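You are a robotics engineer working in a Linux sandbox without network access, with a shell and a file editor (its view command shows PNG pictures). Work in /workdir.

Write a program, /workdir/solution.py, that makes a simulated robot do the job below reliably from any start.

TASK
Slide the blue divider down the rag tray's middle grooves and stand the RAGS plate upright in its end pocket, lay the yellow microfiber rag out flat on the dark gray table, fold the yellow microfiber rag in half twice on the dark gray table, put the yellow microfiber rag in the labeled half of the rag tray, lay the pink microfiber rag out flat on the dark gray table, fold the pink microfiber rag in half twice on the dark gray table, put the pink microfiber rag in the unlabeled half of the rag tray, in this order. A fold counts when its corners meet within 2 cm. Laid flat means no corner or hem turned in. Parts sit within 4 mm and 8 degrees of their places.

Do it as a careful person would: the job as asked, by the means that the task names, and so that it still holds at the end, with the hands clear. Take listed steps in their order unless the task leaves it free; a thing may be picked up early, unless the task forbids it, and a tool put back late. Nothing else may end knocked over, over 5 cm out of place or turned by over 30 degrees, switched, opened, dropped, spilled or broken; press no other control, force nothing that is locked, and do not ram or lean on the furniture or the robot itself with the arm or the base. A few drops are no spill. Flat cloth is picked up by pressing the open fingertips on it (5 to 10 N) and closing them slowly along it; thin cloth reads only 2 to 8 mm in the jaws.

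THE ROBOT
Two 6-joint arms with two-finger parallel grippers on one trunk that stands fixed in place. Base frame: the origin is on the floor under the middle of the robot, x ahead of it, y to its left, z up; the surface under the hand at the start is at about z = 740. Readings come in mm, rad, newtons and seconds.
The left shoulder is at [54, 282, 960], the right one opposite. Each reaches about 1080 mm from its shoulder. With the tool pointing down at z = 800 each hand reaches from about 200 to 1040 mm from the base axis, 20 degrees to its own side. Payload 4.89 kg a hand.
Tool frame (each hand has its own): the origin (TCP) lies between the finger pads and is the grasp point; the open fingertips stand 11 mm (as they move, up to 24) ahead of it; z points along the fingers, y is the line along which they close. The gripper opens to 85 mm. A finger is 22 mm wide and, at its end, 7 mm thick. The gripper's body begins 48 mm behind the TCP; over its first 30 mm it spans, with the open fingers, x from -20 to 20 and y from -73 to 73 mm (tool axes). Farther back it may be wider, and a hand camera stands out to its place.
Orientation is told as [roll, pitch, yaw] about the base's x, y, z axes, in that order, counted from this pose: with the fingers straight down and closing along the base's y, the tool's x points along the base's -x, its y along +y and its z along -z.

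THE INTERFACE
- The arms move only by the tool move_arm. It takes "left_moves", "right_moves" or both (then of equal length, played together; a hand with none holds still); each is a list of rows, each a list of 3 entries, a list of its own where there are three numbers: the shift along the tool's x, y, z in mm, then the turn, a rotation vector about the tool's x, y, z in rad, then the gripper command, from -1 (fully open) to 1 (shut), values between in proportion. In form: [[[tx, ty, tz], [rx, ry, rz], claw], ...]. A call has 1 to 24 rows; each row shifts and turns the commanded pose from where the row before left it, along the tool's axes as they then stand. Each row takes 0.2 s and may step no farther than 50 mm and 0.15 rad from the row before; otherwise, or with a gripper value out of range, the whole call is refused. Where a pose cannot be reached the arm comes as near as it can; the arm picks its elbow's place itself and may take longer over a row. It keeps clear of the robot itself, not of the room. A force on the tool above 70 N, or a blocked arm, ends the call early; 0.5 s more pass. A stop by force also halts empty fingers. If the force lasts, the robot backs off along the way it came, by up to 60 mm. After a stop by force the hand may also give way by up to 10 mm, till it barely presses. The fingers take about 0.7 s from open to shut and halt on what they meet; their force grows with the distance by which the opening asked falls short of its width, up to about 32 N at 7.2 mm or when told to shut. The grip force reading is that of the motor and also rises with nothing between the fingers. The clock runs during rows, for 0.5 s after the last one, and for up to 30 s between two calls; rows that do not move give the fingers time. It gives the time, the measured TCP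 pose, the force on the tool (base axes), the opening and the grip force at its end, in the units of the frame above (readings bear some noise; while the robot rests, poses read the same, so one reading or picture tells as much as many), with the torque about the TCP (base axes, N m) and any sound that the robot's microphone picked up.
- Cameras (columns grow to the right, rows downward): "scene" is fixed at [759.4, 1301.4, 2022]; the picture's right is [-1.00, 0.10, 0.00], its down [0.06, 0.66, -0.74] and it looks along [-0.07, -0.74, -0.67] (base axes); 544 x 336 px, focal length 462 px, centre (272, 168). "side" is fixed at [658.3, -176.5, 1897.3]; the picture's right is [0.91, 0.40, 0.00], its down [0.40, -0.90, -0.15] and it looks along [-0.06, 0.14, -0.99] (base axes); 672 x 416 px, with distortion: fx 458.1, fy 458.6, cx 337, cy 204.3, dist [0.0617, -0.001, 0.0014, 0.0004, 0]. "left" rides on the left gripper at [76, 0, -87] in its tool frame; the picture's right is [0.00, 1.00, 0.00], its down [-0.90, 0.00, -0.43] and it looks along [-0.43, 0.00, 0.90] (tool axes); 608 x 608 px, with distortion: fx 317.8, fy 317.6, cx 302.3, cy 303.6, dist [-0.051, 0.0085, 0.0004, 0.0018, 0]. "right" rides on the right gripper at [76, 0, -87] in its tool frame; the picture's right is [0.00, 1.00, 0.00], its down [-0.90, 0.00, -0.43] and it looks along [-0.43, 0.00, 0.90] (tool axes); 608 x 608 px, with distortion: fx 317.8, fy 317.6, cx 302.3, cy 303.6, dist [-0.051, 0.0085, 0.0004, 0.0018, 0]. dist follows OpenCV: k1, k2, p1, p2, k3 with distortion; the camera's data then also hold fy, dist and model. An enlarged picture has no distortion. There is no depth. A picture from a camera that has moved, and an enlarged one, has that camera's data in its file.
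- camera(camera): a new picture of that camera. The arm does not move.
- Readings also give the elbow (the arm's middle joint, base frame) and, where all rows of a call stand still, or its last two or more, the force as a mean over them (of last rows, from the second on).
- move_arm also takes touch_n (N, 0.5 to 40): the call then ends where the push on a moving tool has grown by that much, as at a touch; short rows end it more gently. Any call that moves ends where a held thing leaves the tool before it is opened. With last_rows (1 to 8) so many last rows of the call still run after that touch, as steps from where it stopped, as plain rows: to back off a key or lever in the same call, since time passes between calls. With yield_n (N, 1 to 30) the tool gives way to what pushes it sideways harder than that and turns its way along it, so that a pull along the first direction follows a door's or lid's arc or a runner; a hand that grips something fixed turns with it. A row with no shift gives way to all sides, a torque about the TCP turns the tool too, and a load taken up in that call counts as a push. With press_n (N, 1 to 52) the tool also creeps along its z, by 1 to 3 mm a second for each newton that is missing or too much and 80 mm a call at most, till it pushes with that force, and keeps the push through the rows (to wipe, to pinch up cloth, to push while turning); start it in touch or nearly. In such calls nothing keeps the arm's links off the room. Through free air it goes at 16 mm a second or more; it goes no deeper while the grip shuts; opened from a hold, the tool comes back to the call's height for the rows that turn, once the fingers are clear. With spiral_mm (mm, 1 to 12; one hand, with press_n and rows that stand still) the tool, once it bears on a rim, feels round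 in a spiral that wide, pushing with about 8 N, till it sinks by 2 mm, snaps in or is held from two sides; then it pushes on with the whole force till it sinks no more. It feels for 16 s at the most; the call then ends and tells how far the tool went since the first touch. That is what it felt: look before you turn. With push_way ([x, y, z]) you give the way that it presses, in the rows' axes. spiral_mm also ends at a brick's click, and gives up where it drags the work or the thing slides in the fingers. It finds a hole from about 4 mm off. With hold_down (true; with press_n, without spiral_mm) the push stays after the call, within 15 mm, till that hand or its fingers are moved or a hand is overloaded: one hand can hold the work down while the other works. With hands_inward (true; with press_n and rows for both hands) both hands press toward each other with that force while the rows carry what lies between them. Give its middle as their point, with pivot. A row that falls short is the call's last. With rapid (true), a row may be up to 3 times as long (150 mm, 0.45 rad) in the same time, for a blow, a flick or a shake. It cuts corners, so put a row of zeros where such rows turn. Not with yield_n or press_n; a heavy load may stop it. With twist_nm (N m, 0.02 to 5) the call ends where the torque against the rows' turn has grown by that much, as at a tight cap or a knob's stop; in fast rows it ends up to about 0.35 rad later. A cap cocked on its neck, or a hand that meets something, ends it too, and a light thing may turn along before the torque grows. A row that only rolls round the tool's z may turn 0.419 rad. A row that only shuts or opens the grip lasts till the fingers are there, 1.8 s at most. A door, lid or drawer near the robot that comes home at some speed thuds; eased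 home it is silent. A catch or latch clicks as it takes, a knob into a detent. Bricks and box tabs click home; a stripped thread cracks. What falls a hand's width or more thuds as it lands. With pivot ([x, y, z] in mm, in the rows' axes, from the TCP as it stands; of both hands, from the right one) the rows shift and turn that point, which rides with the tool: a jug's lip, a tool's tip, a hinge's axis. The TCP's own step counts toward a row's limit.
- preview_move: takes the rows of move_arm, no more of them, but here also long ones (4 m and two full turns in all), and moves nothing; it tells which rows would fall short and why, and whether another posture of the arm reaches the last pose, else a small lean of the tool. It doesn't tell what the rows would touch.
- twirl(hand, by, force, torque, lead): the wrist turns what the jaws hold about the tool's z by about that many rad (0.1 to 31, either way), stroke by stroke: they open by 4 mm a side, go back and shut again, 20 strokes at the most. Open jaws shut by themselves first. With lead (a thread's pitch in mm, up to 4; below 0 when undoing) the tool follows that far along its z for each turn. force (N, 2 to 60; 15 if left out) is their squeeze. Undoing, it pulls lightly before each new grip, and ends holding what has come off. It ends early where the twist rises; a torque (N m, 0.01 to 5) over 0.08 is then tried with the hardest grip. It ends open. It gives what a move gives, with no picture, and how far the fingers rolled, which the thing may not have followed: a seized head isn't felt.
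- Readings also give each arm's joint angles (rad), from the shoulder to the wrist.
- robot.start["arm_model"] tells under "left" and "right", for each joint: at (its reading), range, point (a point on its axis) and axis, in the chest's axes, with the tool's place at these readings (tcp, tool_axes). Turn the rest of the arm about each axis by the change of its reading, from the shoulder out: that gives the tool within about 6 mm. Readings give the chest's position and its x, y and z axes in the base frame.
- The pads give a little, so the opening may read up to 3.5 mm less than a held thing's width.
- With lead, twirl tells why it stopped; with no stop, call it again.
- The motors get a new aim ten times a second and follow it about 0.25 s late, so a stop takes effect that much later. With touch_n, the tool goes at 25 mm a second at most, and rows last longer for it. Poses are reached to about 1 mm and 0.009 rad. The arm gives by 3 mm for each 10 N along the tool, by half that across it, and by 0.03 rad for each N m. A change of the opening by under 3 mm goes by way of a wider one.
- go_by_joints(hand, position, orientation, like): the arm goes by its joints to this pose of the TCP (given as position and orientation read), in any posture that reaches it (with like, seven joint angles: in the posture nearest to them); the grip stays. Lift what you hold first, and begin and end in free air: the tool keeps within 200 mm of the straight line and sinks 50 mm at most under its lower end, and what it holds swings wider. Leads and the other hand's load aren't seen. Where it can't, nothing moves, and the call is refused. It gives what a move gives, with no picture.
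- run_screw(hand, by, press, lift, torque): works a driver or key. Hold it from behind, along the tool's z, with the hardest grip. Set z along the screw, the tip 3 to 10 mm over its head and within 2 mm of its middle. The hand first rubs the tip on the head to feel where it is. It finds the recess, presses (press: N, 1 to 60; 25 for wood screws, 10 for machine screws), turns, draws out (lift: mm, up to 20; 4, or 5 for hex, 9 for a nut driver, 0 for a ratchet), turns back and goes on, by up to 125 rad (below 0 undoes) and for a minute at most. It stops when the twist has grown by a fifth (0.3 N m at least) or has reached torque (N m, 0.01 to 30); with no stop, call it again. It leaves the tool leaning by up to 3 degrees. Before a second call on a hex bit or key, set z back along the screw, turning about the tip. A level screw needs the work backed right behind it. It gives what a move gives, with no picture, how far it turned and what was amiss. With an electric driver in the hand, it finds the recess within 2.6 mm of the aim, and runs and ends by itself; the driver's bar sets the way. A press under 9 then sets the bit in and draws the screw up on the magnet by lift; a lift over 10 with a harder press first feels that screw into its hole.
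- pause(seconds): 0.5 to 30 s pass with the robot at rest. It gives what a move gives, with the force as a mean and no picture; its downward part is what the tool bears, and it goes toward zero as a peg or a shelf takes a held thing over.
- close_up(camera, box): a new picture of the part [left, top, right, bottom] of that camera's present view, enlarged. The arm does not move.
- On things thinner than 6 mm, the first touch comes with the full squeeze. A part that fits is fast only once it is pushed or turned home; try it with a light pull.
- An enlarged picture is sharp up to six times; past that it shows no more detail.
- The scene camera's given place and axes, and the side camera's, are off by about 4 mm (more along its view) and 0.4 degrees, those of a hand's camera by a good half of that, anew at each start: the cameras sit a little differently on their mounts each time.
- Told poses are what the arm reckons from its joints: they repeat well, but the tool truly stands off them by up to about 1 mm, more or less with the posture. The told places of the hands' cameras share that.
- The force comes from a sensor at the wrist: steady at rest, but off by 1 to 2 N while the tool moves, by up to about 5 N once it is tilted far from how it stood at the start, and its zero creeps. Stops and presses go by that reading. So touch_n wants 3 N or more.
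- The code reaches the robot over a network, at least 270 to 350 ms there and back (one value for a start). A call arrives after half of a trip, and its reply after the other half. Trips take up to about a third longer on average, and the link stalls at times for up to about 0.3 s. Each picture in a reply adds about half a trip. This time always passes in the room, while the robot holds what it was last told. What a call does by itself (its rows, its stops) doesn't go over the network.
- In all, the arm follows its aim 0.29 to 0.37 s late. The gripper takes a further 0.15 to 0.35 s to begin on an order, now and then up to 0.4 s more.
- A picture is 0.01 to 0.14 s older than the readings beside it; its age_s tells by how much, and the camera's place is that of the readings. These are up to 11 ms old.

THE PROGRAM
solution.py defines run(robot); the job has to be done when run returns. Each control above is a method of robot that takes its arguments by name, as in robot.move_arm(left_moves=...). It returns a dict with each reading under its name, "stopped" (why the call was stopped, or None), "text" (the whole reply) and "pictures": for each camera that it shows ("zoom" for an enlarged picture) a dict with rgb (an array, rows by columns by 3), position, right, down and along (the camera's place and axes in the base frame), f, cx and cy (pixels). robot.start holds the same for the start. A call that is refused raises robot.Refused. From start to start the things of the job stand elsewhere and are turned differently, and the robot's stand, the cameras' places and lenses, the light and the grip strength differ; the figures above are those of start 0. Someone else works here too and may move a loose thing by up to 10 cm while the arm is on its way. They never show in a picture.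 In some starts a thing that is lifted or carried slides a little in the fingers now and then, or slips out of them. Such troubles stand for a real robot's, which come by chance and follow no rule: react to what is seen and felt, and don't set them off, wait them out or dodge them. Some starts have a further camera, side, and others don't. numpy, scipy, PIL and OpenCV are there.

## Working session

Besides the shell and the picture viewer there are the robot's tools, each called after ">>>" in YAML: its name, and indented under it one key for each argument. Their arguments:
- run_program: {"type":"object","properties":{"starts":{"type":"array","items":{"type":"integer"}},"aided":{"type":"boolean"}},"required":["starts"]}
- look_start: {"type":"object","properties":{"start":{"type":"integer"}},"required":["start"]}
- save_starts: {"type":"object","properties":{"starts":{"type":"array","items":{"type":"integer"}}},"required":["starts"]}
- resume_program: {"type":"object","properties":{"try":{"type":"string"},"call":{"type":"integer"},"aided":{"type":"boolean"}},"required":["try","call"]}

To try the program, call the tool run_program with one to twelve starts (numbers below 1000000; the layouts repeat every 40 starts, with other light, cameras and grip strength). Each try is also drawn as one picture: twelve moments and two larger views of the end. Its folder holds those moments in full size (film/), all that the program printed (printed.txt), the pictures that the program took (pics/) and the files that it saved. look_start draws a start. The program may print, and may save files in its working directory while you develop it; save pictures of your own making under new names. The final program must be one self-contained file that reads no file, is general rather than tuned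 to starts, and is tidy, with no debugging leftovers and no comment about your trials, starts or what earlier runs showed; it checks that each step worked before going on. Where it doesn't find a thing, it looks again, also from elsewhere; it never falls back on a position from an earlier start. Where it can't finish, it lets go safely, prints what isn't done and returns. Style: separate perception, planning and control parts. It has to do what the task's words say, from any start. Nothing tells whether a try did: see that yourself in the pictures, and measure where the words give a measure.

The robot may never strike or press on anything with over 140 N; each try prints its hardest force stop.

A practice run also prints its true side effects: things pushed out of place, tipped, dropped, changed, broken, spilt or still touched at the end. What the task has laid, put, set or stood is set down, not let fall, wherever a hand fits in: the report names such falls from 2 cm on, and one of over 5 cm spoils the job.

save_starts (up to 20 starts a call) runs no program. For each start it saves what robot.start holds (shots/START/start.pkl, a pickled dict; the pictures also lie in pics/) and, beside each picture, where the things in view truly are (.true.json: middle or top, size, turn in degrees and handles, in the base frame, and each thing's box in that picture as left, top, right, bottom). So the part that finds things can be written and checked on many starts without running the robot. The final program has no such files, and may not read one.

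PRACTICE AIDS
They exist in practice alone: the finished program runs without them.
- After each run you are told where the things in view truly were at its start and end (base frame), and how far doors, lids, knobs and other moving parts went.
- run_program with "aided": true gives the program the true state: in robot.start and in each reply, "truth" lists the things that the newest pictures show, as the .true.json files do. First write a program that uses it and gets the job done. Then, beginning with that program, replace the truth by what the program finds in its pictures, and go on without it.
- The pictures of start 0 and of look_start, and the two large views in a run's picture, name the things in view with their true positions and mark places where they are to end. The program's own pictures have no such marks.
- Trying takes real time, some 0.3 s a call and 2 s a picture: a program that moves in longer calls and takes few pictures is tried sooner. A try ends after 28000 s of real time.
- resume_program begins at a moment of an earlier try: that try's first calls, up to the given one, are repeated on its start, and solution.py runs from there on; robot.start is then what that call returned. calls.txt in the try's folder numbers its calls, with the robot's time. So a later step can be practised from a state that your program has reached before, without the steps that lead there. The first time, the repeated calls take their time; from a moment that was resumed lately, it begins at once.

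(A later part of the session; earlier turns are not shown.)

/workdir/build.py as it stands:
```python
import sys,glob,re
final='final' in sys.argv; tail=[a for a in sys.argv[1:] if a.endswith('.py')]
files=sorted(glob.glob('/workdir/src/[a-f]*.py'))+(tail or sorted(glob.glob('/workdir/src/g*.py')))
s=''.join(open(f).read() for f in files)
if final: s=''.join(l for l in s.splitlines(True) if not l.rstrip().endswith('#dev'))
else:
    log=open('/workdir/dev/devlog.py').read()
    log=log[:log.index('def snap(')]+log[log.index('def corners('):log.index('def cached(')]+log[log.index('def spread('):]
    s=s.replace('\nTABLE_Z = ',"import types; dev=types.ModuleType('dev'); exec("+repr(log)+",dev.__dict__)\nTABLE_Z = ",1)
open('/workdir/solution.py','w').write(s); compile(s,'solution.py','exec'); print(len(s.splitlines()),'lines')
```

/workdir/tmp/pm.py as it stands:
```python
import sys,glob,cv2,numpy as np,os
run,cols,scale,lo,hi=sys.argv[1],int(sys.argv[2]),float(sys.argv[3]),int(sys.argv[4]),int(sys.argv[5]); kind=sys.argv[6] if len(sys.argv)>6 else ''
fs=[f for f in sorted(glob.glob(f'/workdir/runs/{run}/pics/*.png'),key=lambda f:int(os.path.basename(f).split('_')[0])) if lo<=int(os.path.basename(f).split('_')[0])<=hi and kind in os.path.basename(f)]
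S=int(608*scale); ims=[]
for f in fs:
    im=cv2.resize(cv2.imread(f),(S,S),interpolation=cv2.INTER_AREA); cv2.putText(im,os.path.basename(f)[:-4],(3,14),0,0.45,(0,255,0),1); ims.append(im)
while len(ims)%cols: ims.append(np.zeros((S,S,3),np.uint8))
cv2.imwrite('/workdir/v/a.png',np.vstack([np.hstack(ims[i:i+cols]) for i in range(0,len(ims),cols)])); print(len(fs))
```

View /workdir/v/a.png

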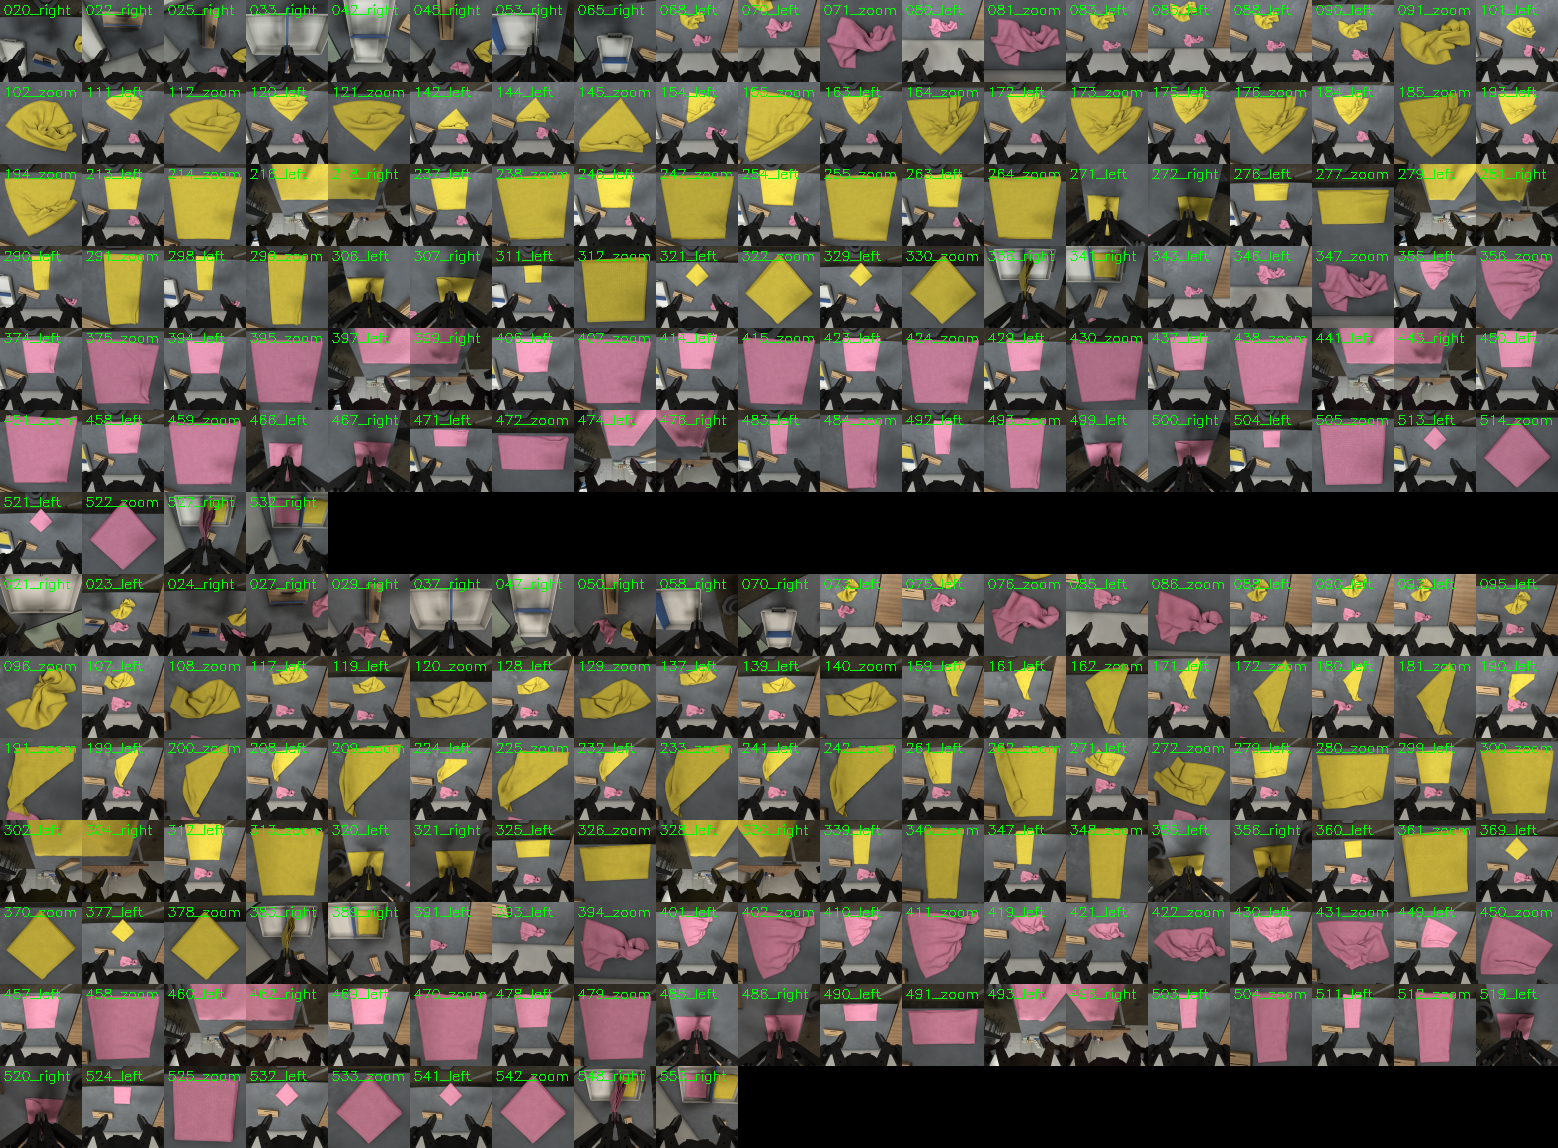

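```bash
cd /workdir; python3 build.py final; python3 dev/lint.py; cp solution.py tmp/final_068.py; rm -rf tmp/src_068; cp -r src tmp/src_068; grep -n "dev\b" solution.py | head
```

```text
2448 lines
undefined {}
unused []
attrs set()
```

>>> run_program:
  starts: [70,71,72,73,74,75,76,77,78,79]

```text
start 70: the program ran to its end; ended at 992 s after 483 calls; force stops 0; side effects: none; picture: runs/069_start70/film.png
truly, at the start (base frame, mm): rag tray middle [704.0, -452.0, 765.0], turned 75.0 degrees; tray divider middle [822.0, -113.0, 775.0], turned -124.0 degrees; label plate middle [785.0, -89.0, 775.0], turned -124.0 degrees; yellow microfiber rag middle [550.0, 218.0, 765.0], its own corners [[581.0, 303.0, 741.0], [519.0, 215.0, 746.0], [481.0, 97.0, 753.0], [615.0, 263.0, 741.0]], 28% lying open; dark gray table top [750.0, -105.0, 740.0], turned -90.0 degrees; labeled half of the rag tray top [792.0, -475.0, 743.0], turned 75.0 degrees; pink microfiber rag middle [823.0, 149.0, 762.0], its own corners [[885.0, 254.0, 741.0], [828.0, 162.0, 741.0], [882.0, 44.0, 754.0], [763.0, 173.0, 741.0]], 24% lying open; unlabeled half of the rag tray top [607.0, -426.0, 743.0], turned 75.0 degrees; divider holder middle [803.0, -101.0, 754.0], turned -124.0 degrees
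truly, at the end (base frame, mm): rag tray middle [704.0, -453.0, 765.0], turned 75.0 degrees; tray divider middle [699.0, -452.0, 773.0], turned -105.0 degrees; label plate middle [888.0, -502.0, 781.0], turned 75.0 degrees; yellow microfiber rag middle [786.0, -480.0, 748.0], its own corners [[701.0, -528.0, 751.0], [705.0, -531.0, 755.0], [707.0, -531.0, 756.0], [703.0, -529.0, 749.0]], 26% lying open; dark gray table top [750.0, -105.0, 740.0], turned -90.0 degrees; labeled half of the rag tray top [792.0, -477.0, 743.0], turned 75.0 degrees; pink microfiber rag middle [601.0, -427.0, 748.0], its own corners [[520.0, -480.0, 754.0], [520.0, -475.0, 753.0], [517.0, -479.0, 745.0], [522.0, -482.0, 759.0]], 26% lying open; unlabeled half of the rag tray top [607.0, -427.0, 743.0], turned 75.0 degrees
The job is done.

start 71: the program ran to its end; ended at 686 s after 322 calls; force stops 0; side effects: none; picture: runs/069_start71/film.png
truly, at the start (base frame, mm): rag tray middle [632.0, -356.0, 765.0], turned -128.0 degrees; tray divider middle [789.0, 3.0, 775.0], turned -64.0 degrees; label plate middle [750.0, -16.0, 775.0], turned -64.0 degrees; yellow microfiber rag middle [460.0, 348.0, 762.0], its own corners [[488.0, 431.0, 741.0], [422.0, 349.0, 744.0], [395.0, 217.0, 741.0], [528.0, 395.0, 741.0]], 30% lying open; dark gray table top [650.0, 45.0, 740.0], turned -90.0 degrees; labeled half of the rag tray top [559.0, -300.0, 743.0], turned -128.0 degrees; pink microfiber rag middle [698.0, 398.0, 762.0], its own corners [[709.0, 500.0, 741.0], [697.0, 404.0, 741.0], [782.0, 288.0, 741.0], [619.0, 390.0, 741.0]], 25% lying open; unlabeled half of the rag tray top [712.0, -417.0, 743.0], turned -128.0 degrees; divider holder middle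 [770.0, -6.0, 754.0], turned -64.0 degrees
truly, at the end (base frame, mm): rag tray middle [632.0, -357.0, 765.0], turned -127.0 degrees; tray divider middle [636.0, -360.0, 773.0], turned -127.0 degrees; label plate middle [481.0, -241.0, 781.0], turned -127.0 degrees; yellow microfiber rag middle [558.0, -301.0, 748.0], its own corners [[459.0, -314.0, 745.0], [465.0, -321.0, 752.0], [460.0, -317.0, 748.0], [461.0, -316.0, 746.0]], 27% lying open; dark gray table top [650.0, 45.0, 740.0], turned -90.0 degrees; labeled half of the rag tray top [560.0, -302.0, 743.0], turned -127.0 degrees; pink microfiber rag middle [704.0, -420.0, 748.0], its own corners [[606.0, -432.0, 745.0], [612.0, -433.0, 750.0], [610.0, -436.0, 748.0], [608.0, -435.0, 746.0]], 27% lying open; unlabeled half of the rag tray top [712.0, -418.0, 743.0], turned -127.0 degrees
The job is done.

start 72: the program ran to its end; ended at 1197 s after 581 calls; force stops 0; side effects: none; picture: runs/069_start72/film.png
truly, at the start (base frame, mm): rag tray middle [671.0, -322.0, 765.0], turned 100.0 degrees; tray divider middle [663.0, -24.0, 775.0], turned -85.0 degrees; label plate middle [619.0, -28.0, 775.0], turned -85.0 degrees; yellow microfiber rag middle [442.0, 226.0, 762.0], its own corners [[430.0, 310.0, 741.0], [407.0, 202.0, 745.0], [464.0, 78.0, 741.0], [477.0, 292.0, 742.0]], 30% lying open; dark gray table top [650.0, -55.0, 740.0], turned -90.0 degrees; labeled half of the rag tray top [761.0, -306.0, 743.0], turned 100.0 degrees; pink microfiber rag middle [682.0, 229.0, 762.0], its own corners [[653.0, 332.0, 741.0], [671.0, 233.0, 741.0], [781.0, 200.0, 741.0], [632.0, 140.0, 742.0]], 23% lying open; unlabeled half of the rag tray top [572.0, -339.0,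 743.0], turned 100.0 degrees; divider holder middle [641.0, -26.0, 754.0], turned -85.0 degrees
truly, at the end (base frame, mm): rag tray middle [671.0, -321.0, 765.0], turned 100.0 degrees; tray divider middle [667.0, -322.0, 773.0], turned -80.0 degrees; label plate middle [860.0, -289.0, 781.0], turned 100.0 degrees; yellow microfiber rag middle [759.0, -305.0, 748.0], its own corners [[676.0, -252.0, 745.0], [678.0, -248.0, 750.0], [676.0, -255.0, 753.0], [682.0, -255.0, 756.0]], 27% lying open; dark gray table top [650.0, -55.0, 740.0], turned -90.0 degrees; labeled half of the rag tray top [761.0, -306.0, 743.0], turned 100.0 degrees; pink microfiber rag middle [570.0, -334.0, 748.0], its own corners [[489.0, -282.0, 751.0], [487.0, -281.0, 749.0], [487.0, -281.0, 745.0], [493.0, -286.0, 754.0]], 26% lying open; unlabeled half of the rag tray top [572.0, -339.0, 743.0], turned 100.0 degrees
The job is done.

start 73: the program ran to its end; ended at 1154 s after 526 calls; force stops 1, the hardest at 70 N; side effects: none; picture: runs/069_start73/film.png
truly, at the start (base frame, mm): rag tray middle [711.0, -475.0, 765.0], turned 97.0 degrees; tray divider middle [766.0, -113.0, 775.0], turned -124.0 degrees; label plate middle [730.0, -89.0, 775.0], turned -124.0 degrees; yellow microfiber rag middle [470.0, 260.0, 760.0], its own corners [[477.0, 335.0, 741.0], [434.0, 242.0, 748.0], [440.0, 135.0, 742.0], [529.0, 313.0, 742.0]], 29% lying open; dark gray table top [650.0, -55.0, 740.0], turned -90.0 degrees; labeled half of the rag tray top [802.0, -465.0, 743.0], turned 97.0 degrees; pink microfiber rag middle [704.0, 204.0, 765.0], its own corners [[719.0, 310.0, 741.0], [695.0, 214.0, 741.0], [793.0, 125.0, 741.0], [634.0, 190.0, 741.0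]], 24% lying open; unlabeled half of the rag tray top [611.0, -487.0, 743.0], turned 97.0 degrees; divider holder middle [748.0, -101.0, 754.0], turned -124.0 degrees
truly, at the end (base frame, mm): rag tray middle [708.0, -476.0, 765.0], turned 97.0 degrees; tray divider middle [704.0, -476.0, 773.0], turned -83.0 degrees; label plate middle [848.0, -461.0, 746.0], turned 97.0 degrees; yellow microfiber rag middle [795.0, -463.0, 749.0], its own corners [[718.0, -405.0, 745.0], [718.0, -401.0, 747.0], [718.0, -408.0, 752.0], [717.0, -411.0, 755.0]], 26% lying open; dark gray table top [650.0, -55.0, 740.0], turned -90.0 degrees; labeled half of the rag tray top [799.0, -464.0, 743.0], turned 97.0 degrees; pink microfiber rag middle [608.0, -484.0, 748.0], its own corners [[529.0, -431.0, 755.0], [533.0, -426.0, 754.0], [528.0, -426.0, 745.0], [530.0, -433.0, 756.0]], 26% lying open; unlabeled half of the rag tray top [608.0, -488.0, 743.0], turned 97.0 degrees
The job is done.

start 74: the program ran to its end; ended at 782 s after 346 calls; force stops 0; side effects: none; picture: runs/069_start74/film.png
truly, at the start (base frame, mm): rag tray middle [780.0, -395.0, 765.0], turned -113.0 degrees; tray divider middle [764.0, -84.0, 775.0], turned -104.0 degrees; label plate middle [722.0, -73.0, 775.0], turned -104.0 degrees; yellow microfiber rag middle [581.0, 276.0, 762.0], its own corners [[581.0, 357.0, 741.0], [548.0, 249.0, 749.0], [598.0, 129.0, 741.0], [622.0, 339.0, 743.0]], 30% lying open; dark gray table top [750.0, -5.0, 740.0], turned -90.0 degrees; labeled half of the rag tray top [696.0, -360.0, 743.0], turned -113.0 degrees; pink microfiber rag middle [789.0, 351.0, 764.0], its own corners [[833.0, 442.0, 741.0], [777.0, 380.0, 741.0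], [886.0, 290.0, 741.0], [696.0, 271.0, 742.0]], 25% lying open; unlabeled half of the rag tray top [873.0, -434.0, 743.0], turned -113.0 degrees; divider holder middle [743.0, -78.0, 754.0], turned -104.0 degrees
truly, at the end (base frame, mm): rag tray middle [780.0, -396.0, 765.0], turned -113.0 degrees; tray divider middle [785.0, -397.0, 773.0], turned -113.0 degrees; label plate middle [604.0, -322.0, 781.0], turned -113.0 degrees; yellow microfiber rag middle [694.0, -359.0, 747.0], its own corners [[605.0, -398.0, 745.0], [612.0, -403.0, 751.0], [608.0, -403.0, 747.0], [605.0, -399.0, 747.0]], 26% lying open; dark gray table top [750.0, -5.0, 740.0], turned -90.0 degrees; labeled half of the rag tray top [696.0, -360.0, 743.0], turned -113.0 degrees; pink microfiber rag middle [872.0, -435.0, 748.0], its own corners [[779.0, -474.0, 747.0], [781.0, -469.0, 754.0], [784.0, -471.0, 755.0], [793.0, -465.0, 745.0]], 27% lying open; unlabeled half of the rag tray top [873.0, -434.0, 743.0], turned -113.0 degrees
The job is done.

start 75: the program ran to its end; ended at 1092 s after 497 calls; force stops 0; side effects: none; picture: runs/069_start75/film.png
truly, at the start (base frame, mm): rag tray middle [697.0, -439.0, 765.0], turned -73.0 degrees; tray divider middle [702.0, 57.0, 775.0], turned -69.0 degrees; label plate middle [661.0, 41.0, 775.0], turned -69.0 degrees; yellow microfiber rag middle [544.0, 380.0, 758.0], its own corners [[560.0, 442.0, 741.0], [506.0, 366.0, 741.0], [526.0, 236.0, 741.0], [602.0, 440.0, 741.0]], 31% lying open; dark gray table top [700.0, -5.0, 740.0], turned -90.0 degrees; labeled half of the rag tray top [609.0, -465.0, 743.0], turned -73.0 degrees; pink microfiber rag middle [790.0, 258.0, 761.0], its own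 corners [[836.0, 365.0, 741.0], [808.0, 275.0, 741.0], [891.0, 186.0, 743.0], [718.0, 252.0, 741.0]], 29% lying open; unlabeled half of the rag tray top [794.0, -410.0, 743.0], turned -73.0 degrees; divider holder middle [681.0, 49.0, 754.0], turned -69.0 degrees
truly, at the end (base frame, mm): rag tray middle [696.0, -437.0, 765.0], turned -74.0 degrees; tray divider middle [700.0, -436.0, 773.0], turned -74.0 degrees; label plate middle [513.0, -490.0, 781.0], turned -74.0 degrees; yellow microfiber rag middle [606.0, -459.0, 748.0], its own corners [[522.0, -409.0, 750.0], [522.0, -408.0, 748.0], [525.0, -403.0, 749.0], [526.0, -414.0, 756.0]], 26% lying open; dark gray table top [700.0, -5.0, 740.0], turned -90.0 degrees; labeled half of the rag tray top [608.0, -462.0, 743.0], turned -74.0 degrees; pink microfiber rag middle [787.0, -404.0, 748.0], its own corners [[699.0, -359.0, 746.0], [704.0, -359.0, 748.0], [705.0, -360.0, 750.0], [701.0, -356.0, 745.0]], 26% lying open; unlabeled half of the rag tray top [793.0, -410.0, 743.0], turned -74.0 degrees
Stopped: no clear way for the arms.
Not done: put back what was pushed aside.

start 76: the program ran to its end; ended at 820 s after 378 calls; force stops 0; side effects: none; picture: runs/069_start76/film.png
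truly, at the start (base frame, mm): rag tray middle [736.0, -321.0, 765.0], turned -97.0 degrees; tray divider middle [754.0, -60.0, 775.0], turned -115.0 degrees; label plate middle [714.0, -41.0, 775.0], turned -115.0 degrees; yellow microfiber rag middle [571.0, 303.0, 758.0], its own corners [[597.0, 387.0, 741.0], [523.0, 320.0, 741.0], [514.0, 169.0, 751.0], [650.0, 348.0, 743.0]], 32% lying open; dark gray table top [700.0, 45.0, 740.0], turned -90.0 degrees; labeled half of the rag tray top [645.0, -310.0, 743.0], turned -97.0 degrees; pink microfiber rag middle [790.0, 389.0, 763.0], its own corners [[789.0, 509.0, 741.0], [790.0, 415.0, 741.0], [894.0, 367.0, 741.0], [732.0, 336.0, 741.0]], 25% lying open; unlabeled half of the rag tray top [836.0, -333.0, 743.0], turned -97.0 degrees; divider holder middle [734.0, -50.0, 754.0], turned -115.0 degrees
truly, at the end (base frame, mm): rag tray middle [736.0, -321.0, 765.0], turned -97.0 degrees; tray divider middle [741.0, -321.0, 773.0], turned -97.0 degrees; label plate middle [546.0, -298.0, 781.0], turned -97.0 degrees; yellow microfiber rag middle [644.0, -311.0, 748.0], its own corners [[571.0, -370.0, 750.0], [568.0, -372.0, 745.0], [568.0, -374.0, 746.0], [570.0, -370.0, 748.0]], 26% lying open; dark gray table top [700.0, 45.0, 740.0], turned -90.0 degrees; labeled half of the rag tray top [645.0, -310.0, 743.0], turned -97.0 degrees; pink microfiber rag middle [832.0, -335.0, 748.0], its own corners [[759.0, -398.0, 750.0], [754.0, -395.0, 748.0], [754.0, -395.0, 745.0], [763.0, -399.0, 752.0]], 26% lying open; unlabeled half of the rag tray top [836.0, -333.0, 743.0], turned -97.0 degrees
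The job is done.

start 77: the program ran to its end; ended at 858 s after 377 calls; force stops 0; side effects: none; picture: runs/069_start77/film.png
truly, at the start (base frame, mm): rag tray middle [614.0, -155.0, 765.0], turned 177.0 degrees; tray divider middle [862.0, -241.0, 775.0], turned -115.0 degrees; label plate middle [822.0, -223.0, 775.0], turned -115.0 degrees; yellow microfiber rag middle [583.0, 225.0, 762.0], its own corners [[598.0, 317.0, 741.0], [515.0, 240.0, 748.0], [545.0, 95.0, 774.0], [631.0, 282.0, 741.0]], 29% lying open; dark gray table top [750.0, -55.0, 740.0], turned -90.0 degrees; labeled half of the rag tray top [618.0, -64.0, 743.0], turned 177.0 degrees; pink microfiber rag middle [821.0, 199.0, 766.0], its own corners [[813.0, 304.0, 741.0], [813.0, 216.0, 741.0], [929.0, 160.0, 741.0], [747.0, 158.0, 741.0]], 22% lying open; unlabeled half of the rag tray top [609.0, -255.0, 743.0], turned 177.0 degrees; divider holder middle [842.0, -232.0, 754.0], turned -115.0 degrees
truly, at the end (base frame, mm): rag tray middle [636.0, -158.0, 765.0], turned 173.0 degrees; tray divider middle [635.0, -162.0, 773.0], turned 173.0 degrees; label plate middle [661.0, 33.0, 781.0], turned 173.0 degrees; yellow microfiber rag middle [641.0, -67.0, 748.0], its own corners [[567.0, -128.0, 751.0], [564.0, -126.0, 749.0], [563.0, -125.0, 747.0], [576.0, -117.0, 745.0]], 26% lying open; dark gray table top [750.0, -55.0, 740.0], turned -90.0 degrees; labeled half of the rag tray top [647.0, -67.0, 743.0], turned 173.0 degrees; pink microfiber rag middle [615.0, -257.0, 748.0], its own corners [[541.0, -319.0, 755.0], [541.0, -316.0, 750.0], [539.0, -317.0, 752.0], [539.0, -315.0, 754.0]], 26% lying open; unlabeled half of the rag tray top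 [623.0, -258.0, 743.0], turned 173.0 degrees
The job is done.

start 78: the program ran to its end; ended at 972 s after 450 calls; force stops 0; side effects: none; picture: runs/069_start78/film.png
truly, at the start (base frame, mm): rag tray middle [823.0, -518.0, 765.0], turned -114.0 degrees; tray divider middle [857.0, -101.0, 775.0], turned -97.0 degrees; label plate middle [813.0, -95.0, 775.0], turned -97.0 degrees; yellow microfiber rag middle [681.0, 221.0, 759.0], its own corners [[643.0, 295.0, 741.0], [649.0, 198.0, 743.0], [727.0, 78.0, 741.0], [706.0, 296.0, 742.0]], 31% lying open; dark gray table top [850.0, -105.0, 740.0], turned -90.0 degrees; labeled half of the rag tray top [740.0, -481.0, 743.0], turned -114.0 degrees; pink microfiber rag middle [905.0, 164.0, 762.0], its own corners [[919.0, 273.0, 741.0], [917.0, 177.0, 741.0], [1014.0, 113.0, 741.0], [837.0, 134.0, 741.0]], 24% lying open; unlabeled half of the rag tray top [915.0, -559.0, 743.0], turned -114.0 degrees
truly, at the end (base frame, mm): rag tray middle [823.0, -519.0, 765.0], turned -114.0 degrees; tray divider middle [827.0, -520.0, 773.0], turned -114.0 degrees; label plate middle [649.0, -441.0, 781.0], turned -114.0 degrees; yellow microfiber rag middle [740.0, -482.0, 748.0], its own corners [[652.0, -511.0, 750.0], [648.0, -521.0, 745.0], [645.0, -516.0, 745.0], [652.0, -512.0, 753.0]], 27% lying open; dark gray table top [850.0, -105.0, 740.0], turned -90.0 degrees; labeled half of the rag tray top [739.0, -481.0, 743.0], turned -114.0 degrees; pink microfiber rag middle [909.0, -561.0, 748.0], its own corners [[816.0, -594.0, 745.0], [823.0, -591.0, 750.0], [818.0, -595.0, 747.0], [818.0, -597.0, 746.0]], 27% lying open; unlabeled half of the rag tray top [915.0,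 -559.0, 743.0], turned -114.0 degrees
The job is done.

start 79: the program ran to its end; ended at 828 s after 368 calls; force stops 0; side effects: none; picture: runs/069_start79/film.png
truly, at the start (base frame, mm): rag tray middle [882.0, -386.0, 765.0], turned -76.0 degrees; tray divider middle [843.0, 15.0, 775.0], turned -56.0 degrees; label plate middle [806.0, -9.0, 775.0], turned -56.0 degrees; yellow microfiber rag middle [658.0, 282.0, 761.0], its own corners [[661.0, 361.0, 741.0], [624.0, 258.0, 747.0], [660.0, 129.0, 741.0], [693.0, 359.0, 741.0]], 29% lying open; dark gray table top [850.0, -5.0, 740.0], turned -90.0 degrees; labeled half of the rag tray top [793.0, -408.0, 743.0], turned -76.0 degrees; pink microfiber rag middle [863.0, 300.0, 761.0], its own corners [[907.0, 417.0, 741.0], [872.0, 315.0, 741.0], [923.0, 235.0, 741.0], [795.0, 342.0, 742.0]], 27% lying open; unlabeled half of the rag tray top [979.0, -363.0, 743.0], turned -76.0 degrees
truly, at the end (base frame, mm): rag tray middle [882.0, -386.0, 765.0], turned -76.0 degrees; tray divider middle [887.0, -385.0, 773.0], turned -76.0 degrees; label plate middle [696.0, -431.0, 781.0], turned -76.0 degrees; yellow microfiber rag middle [792.0, -404.0, 748.0], its own corners [[708.0, -351.0, 747.0], [711.0, -357.0, 753.0], [709.0, -352.0, 750.0], [709.0, -351.0, 748.0]], 26% lying open; dark gray table top [850.0, -5.0, 740.0], turned -90.0 degrees; labeled half of the rag tray top [793.0, -407.0, 743.0], turned -76.0 degrees; pink microfiber rag middle [981.0, -359.0, 748.0], its own corners [[896.0, -321.0, 753.0], [894.0, -319.0, 748.0], [892.0, -314.0, 747.0], [891.0, -315.0, 745.0]], 27% lying open; unlabeled half of the rag tray top [980.0, -362.0, 743.0], turned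 -76.0 degrees
The job is done.
```

```bash
cd /workdir; python3 - <<'E'
import subprocess,cv2,numpy as np
subprocess.run(['python3','tmp/pm.py','069_start73','10','0.25','20','240'])
E
grep -n -i "stop\|force" runs/069_start73/calls.txt | head; sed -n 1,5p runs/069_start73/calls.txt; tail -25 runs/069_start75/calls.txt | tr '\n' ';'
```

```text
47
1 1.9 s move_arm
2 2.2 s camera
3 2.8 s camera
4 7.4 s move_arm
5 7.8 s camera
473 1029.1 s move_arm;474 1034.2 s move_arm;475 1037.9 s move_arm;476 1043.7 s move_arm;477 1044.0 s camera;478 1050.8 s move_arm;479 1055.6 s move_arm;480 1058.8 s move_arm;481 1061.8 s move_arm;482 1062.2 s camera;483 1065.3 s move_arm;484 1065.6 s camera;485 1068.0 s move_arm;486 1069.4 s move_arm;487 1072.2 s move_arm;488 1077.2 s move_arm;489 1078.5 s move_arm;490 1079.9 s move_arm;491 1082.0 s move_arm;492 1082.4 s camera;493 1084.7 s move_arm;494 1085.0 s camera;495 1087.3 s move_arm;496 1087.7 s camera;497 1091.3 s move_arm;
```

View /workdir/v/a.png

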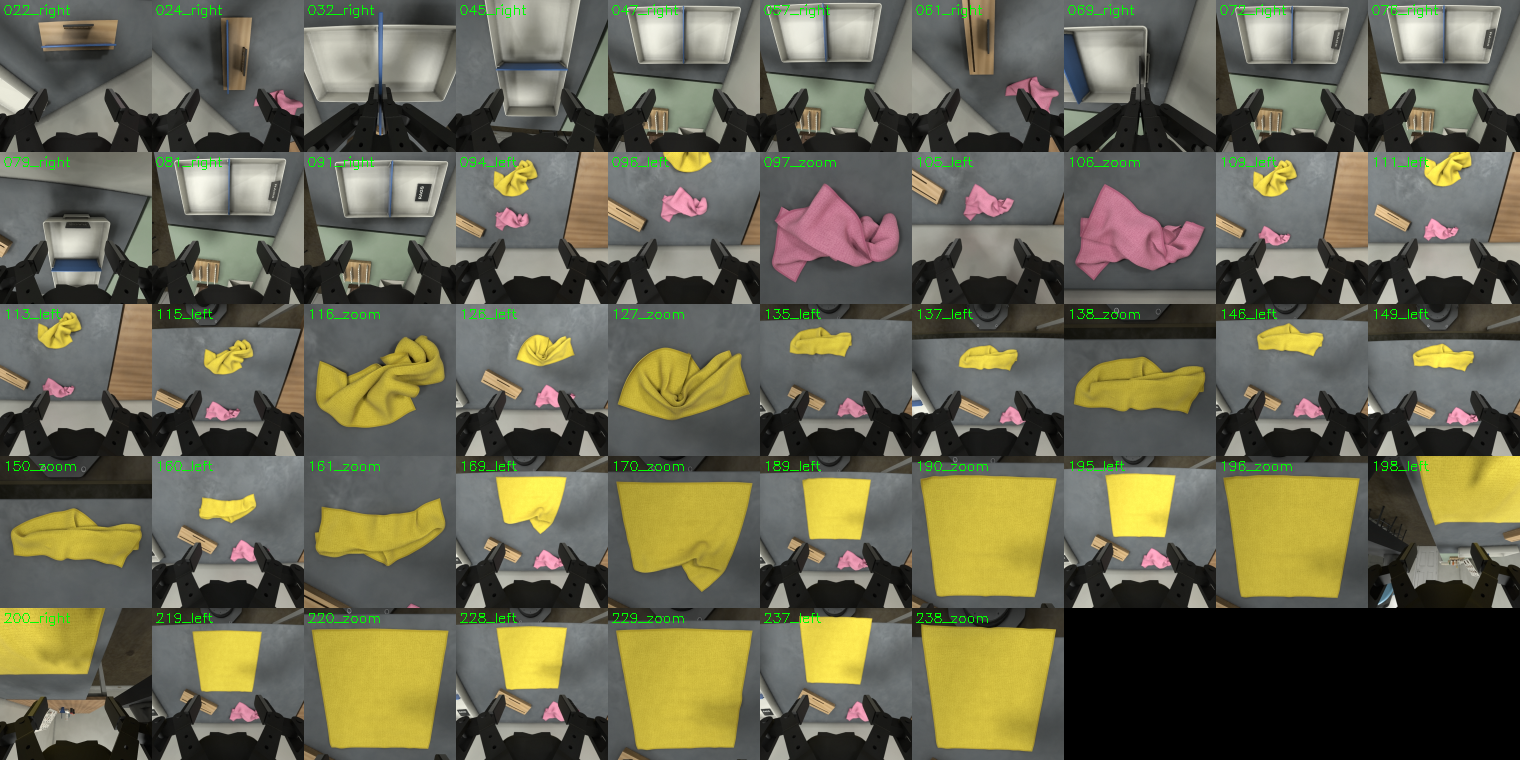

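View /workdir/runs/069_start75/film.png

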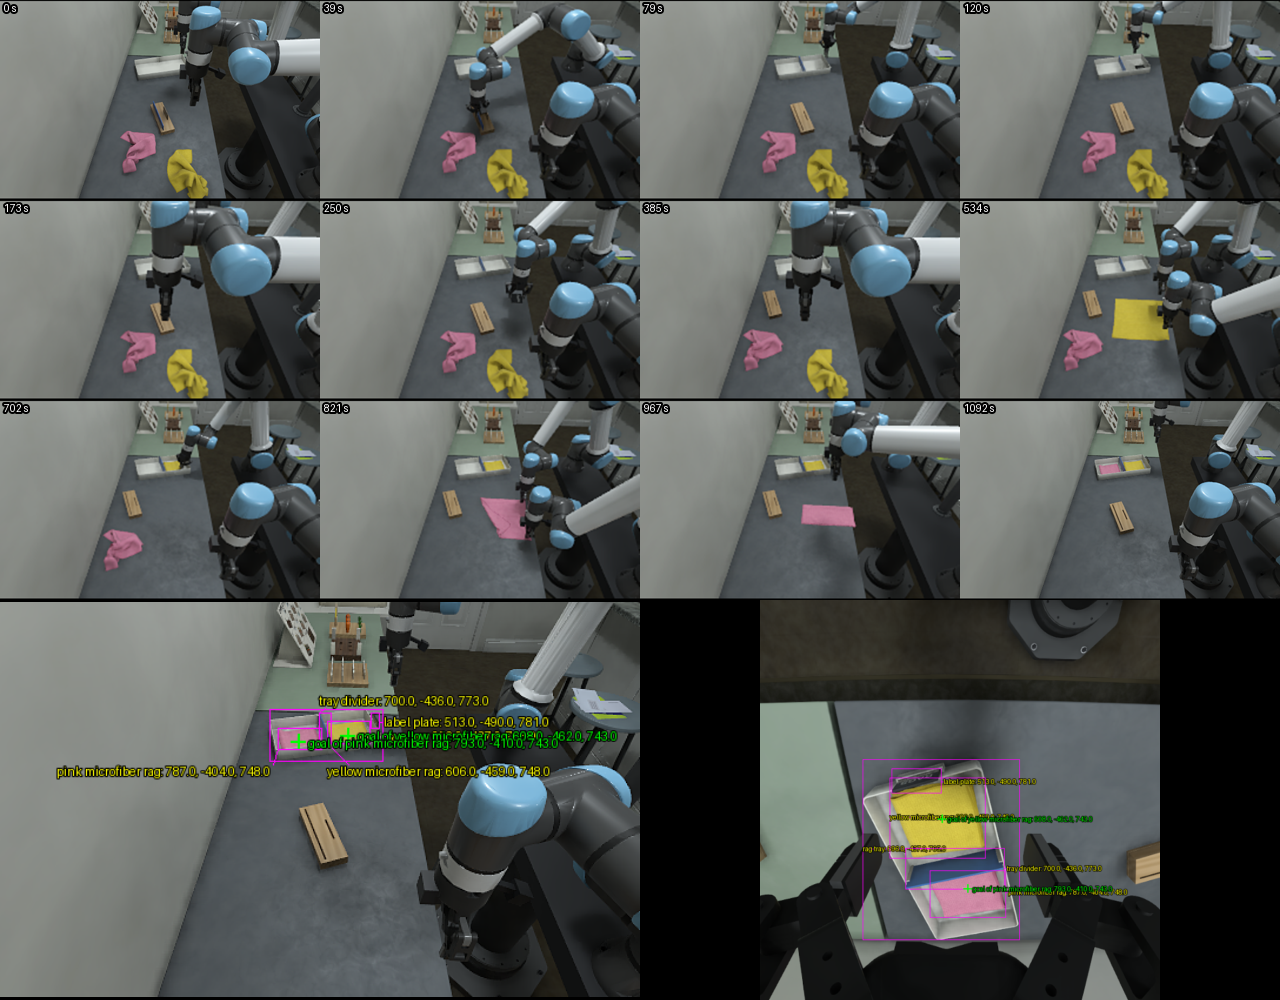

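```bash
cd /workdir; sed -n 55,95p runs/069_start73/calls.txt | tr '\n' ';'; ls runs/069_start73 runs/069_start73/film; python3 - <<'E'
import cv2,glob,numpy as np
fs=[glob.glob(f'/workdir/runs/069_start73/pics/{k:03d}_*.png')[0] for k in (61,69,72,76,79,81)]
im=[cv2.resize(cv2.imread(f),(560,560)) for f in fs]
cv2.imwrite('/workdir/v/a.png',np.vstack([np.hstack(im[:3]),np.hstack(im[3:])]))
E
cat runs/069_start73/pics/069_right.json | tr -d '\n ' | head -c 600; cat src/b3_blocks.py | sed -n 40,190p
```

```text
55 113.6 s move_arm;56 114.1 s camera;57 118.5 s move_arm;58 121.8 s move_arm;59 122.1 s camera;60 126.9 s move_arm;61 127.2 s camera;62 130.2 s move_arm;63 130.6 s camera;64 134.6 s move_arm;65 136.3 s move_arm;66 138.3 s move_arm;67 141.2 s move_arm;68 142.7 s move_arm;69 144.1 s move_arm;70 147.0 s move_arm;71 147.4 s camera;72 169.4 s move_arm;73 169.8 s camera;74 172.1 s move_arm;75 172.5 s camera;76 173.1 s close_up;77 175.6 s move_arm;78 177.0 s move_arm;79 179.0 s move_arm;80 182.5 s move_arm;81 184.0 s move_arm;82 186.0 s move_arm;83 186.3 s camera;84 186.9 s close_up;85 189.8 s move_arm;86 190.1 s camera;87 192.2 s move_arm;88 192.6 s camera;89 194.7 s move_arm;90 195.1 s camera;91 197.3 s move_arm;92 197.7 s camera;93 198.2 s close_up;94 200.8 s move_arm;95 202.2 s move_arm;runs/069_start73:
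calls.txt
film
film.png
pics
printed.txt
solution.py

runs/069_start73/film:
00_0s.png
01_42s.png
02_85s.png
03_127s.png
04_201s.png
05_286s.png
06_358s.png
07_504s.png
08_696s.png
09_860s.png
10_1008s.png
11_1154s.png
{"position":[829.8,-376.1,971.6],"right":[0.9923,0.1231,0.0059],"down":[0.1088,-0.897,0.4283],"along":[0.058,-0.4245,-0.9036],"f":317.8,"cx":302.3,"cy":303.6,"fy":317.6,"dist":[-0.051,0.0085,0.0004,0.0018,0],"model":"radial","age_s":0.094}    return strokes * (cv2.erode(tint(cv2.GaussianBlur(rgb, (0, 0), 1.0)), np.ones((3, 3))) > -14)


def coldness(rgb):
    return rgb[..., 2].astype(np.float32) - rgb[..., 0]


def tint(rgb):
    """How much bluer than red a colour is, in light and in shadow alike."""
    return 100 * coldness(rgb) / (rgb[..., 2].astype(np.float32) + rgb[..., 0] + 20)


def blueness(rgb):
    return 5 * np.clip(tint(rgb) - 18, 0, 14)


def woodiness(rgb):
    rags = cv2.dilate((colour_mask(rgb, "yellow") | colour_mask(rgb, "pink")).astype(np.uint8), np.ones((5, 5)))
    return np.clip(-coldness(rgb), 0, None) * (1 - rags)


def table_edge(picture, outward, span, along):
    """How far along `outward`, within the span, the colour changes most all along this stretch of the table's plane."""
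    places = np.arange(*span, 0.5)
    points = at_height(np.outer(places, outward)[:, None] + np.outer(np.linspace(*along, 60), abs(across(outward))), TABLE_Z)
    colours = picture.colours(points, picture.rgb.astype(np.float32))
    change = ndimage.gaussian_filter1d(colours, 3, axis=0, order=1) / (ndimage.gaussian_filter1d(colours, 3, axis=0) + 10)
    shown = ndimage.minimum_filter1d(picture.shows(points), 25, axis=0)
    at, steepness = steepest_drops(norm(np.median(change * shown[..., None], axis=1))[None].cumsum(1) * -1, 0.5)
    if steepness[0] < 0.02:
        raise Trouble("the table's edge is not in view")
    return span[0] + 0.5 * at[0]


def search_block(picture, feature, size, middle, half, beside=None):
    """Where a top of this size, off the block beside it, stands out most, and what share of its outline shows there."""
    grain = 3.0
    top = TopView(picture, middle, half, TABLE_Z + size[2], grain)
    free = beside is None or beside.distance(at_height(top.points, TABLE_Z)) > size[1] / 3
    image = cv2.GaussianBlur(feature(top.rgb), (0, 0), 1.0)
    slope = -np.stack(np.gradient(image), -1) * cv2.erode(top.shown.astype(np.uint8), np.ones((7, 7)))[..., None]
    slope = (slope / np.hypot(norm(slope), 6)[..., None]).astype(np.float32)
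    radius = int(norm(size[:2]) / 2 / grain) + 2
    best = (-1.0, None)
    for angle in np.arange(0, np.pi, 2 * grain / size[0]):
        kernel = np.zeros((2 * radius + 1, 2 * radius + 1, 2), np.float32)
        corners = rectangle(np.zeros(2), angle, *size[:2]) / grain
        for a, b in zip(np.roll(corners, 1, 0), corners):
            rows, columns = np.round(radius - np.linspace(a, b, int(norm(b - a)))).astype(int).T
            kernel[rows, columns] = across(unit(b - a))
        score = free * sum(cv2.filter2D(slope[..., i], -1, kernel[..., i], borderType=cv2.BORDER_CONSTANT) for i in (0, 1))
        at = np.unravel_index(score.argmax(), score.shape)
        if score[at] / norm(kernel).sum() > best[0]:
            best = score[at] / norm(kernel).sum(), Block(top.points[at], angle, size)
    return best[::-1]


class Edges(NamedTuple):
    """Pixels on the edges of a block's top, with the side (0 to 3, in quarter turns) that each belongs to."""
    picture: Picture
    pixels: np.ndarray
    sides: np.ndarray

    def offsets(self, block, fix=np.zeros(6)):
        """How far outside the block's outline these edges lie."""
        points = self.picture.corrected(fix).on_level(self.pixels, TABLE_Z + block.size[2]) - block.middle
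        return (points * direction(block.angle + self.sides * np.pi / 2)).sum(-1) - block.size[self.sides % 2] / 2

    def confirm(self, block, tolerance, fix=np.zeros(6)):
        """Whether edges lie on the block's outline both along and across it."""
        agree = self.sides[abs(self.offsets(block, fix)) < tolerance]
        return min((agree % 2 == 0).sum(), (agree % 2 == 1).sum()) >= 12


def steepest_drops(profiles, smoothing):
    """For each profile, where it falls most steeply, in steps, and how steeply."""
    drop = -ndimage.gaussian_filter1d(profiles, smoothing, axis=1, order=1, mode="nearest")
    at = drop[:, 1:-1].argmax(1) + 1
    before, peak, after = (drop[np.arange(len(at)), at + i] for i in (-1, 0, 1))
    inner = peak > np.maximum(drop[:, 0], drop[:, -1])
    return at + 0.5 * (after - before) / np.maximum(2 * peak - before - after, 1e-6) * inner, peak * inner


def find_edges(picture, feature, block, reach):
    """The top's edges within this reach of where they are expected, on the sides whose faces the camera can't see."""
    image, z = feature(picture.rgb), TABLE_Z + block.size[2]
    step = 0.4 * (picture.eye[2] - z) / picture.focal[0]
    offsets = np.arange(-reach, reach, step)
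    shares = np.linspace(-1, 1, 50)
    pixels, sides = [np.zeros((0, 2))], [np.zeros(0, int)]
    for side in range(4):
        outward, half = direction(block.angle + side * np.pi / 2), block.size[side % 2] / 2
        if (picture.eye[:2] - block.middle) @ outward > half + 1:
            continue
        extent = block.size[1 - side % 2] / 2
        line = block.middle + outward * half + np.outer(shares * (extent - min(12, extent * 0.6)), across(outward))
        points = at_height(line[:, None] + np.outer(offsets, outward), z)
        at, drop = steepest_drops(picture.colours(points, image), 2.0)
        good = picture.shows(points).all(1) & (drop > max(1.2, 0.3 * np.percentile(drop, 75)))
        if block.size is TRAY_SIZE and side % 2 == 0 and reach > 4:
            good &= abs(shares) > 0.48
        pixels.append(picture.pixels(at_height(line + np.outer(at * step - reach, outward), z))[good])
        sides.append(np.full(good.sum(), side))
    return Edges(picture, np.vstack(pixels), np.hstack(sides))


def fit_edges(views, block, doubt=CAMERA_DOUBT * 1e-3):
    """The block's place and the camera's fix, within its doubt, that suit the edges of all views best."""
    def placed(x):
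        return Block(block.middle + x[:2], block.angle + x[2] / 100, block.size)

    def misfit(x):
        return np.hstack([*(edges.offsets(placed(x), x[3:] * doubt) for edges in views), 0.3 * x[3:], 0.01 * x[:3]])

    x = optimize.least_squares(misfit, np.zeros(9), loss="soft_l1", f_scale=0.25).x
    return placed(x), x[3:] * doubt


def measure_block(picture, feature, block):
    """The block's exact place, from a rough one; None unless its edges show both along and across."""
    for reach in (9, 9, 3):
        edges = find_edges(picture, feature, block, reach)
        block, _ = fit_edges([edges], block)
    return block if edges.confirm(block, 1.5) else None


def fit_tray(pictures, tray, reaches):
    """How the camera truly sits on the hand and where the tray is, from a rough place; None if the views disagree."""
    fix = np.zeros(6)
    for reach in reaches:
        views = [find_edges(picture.corrected(fix), brightness, tray, reach)._replace(picture=picture) for picture in pictures]
        tray, fix = fit_edges(views, tray, CAMERA_DOUBT)
    agree = all(edges.confirm(tray, 0.8, fix) for edges in views) and (abs(fix) < 6 * CAMERA_DOUBT).all()
    return (fix, tray) if agree else None


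def pocket_contrast(picture, tray):
    """How much the pocket's frame stands out from the table at the end of the tray that its angle points to."""
    def level(spans):
        points = [[[u, v, 30] for span in spans for v in np.linspace(*span, 10)] for u in np.arange(199, 201.6, 0.5)]
        return np.median(brightness(picture.colours(tray.world(points))), axis=1) + 5

    return np.log(level([(-34, 34)]) / level([(-62, -48), (48, 62)])).max()


def divider_contrast(picture, holder):
    """How much bluer than the rest it is where the divider would stand in the holder."""
    points = [[[u, v, 62] for u in (-80, -70, -60, -50, 50, 60, 70, 80)] for v in np.arange(-30, -14, 0.5)]
    return np.median(coldness(picture.colours(holder.world(points))), axis=1).max()
```

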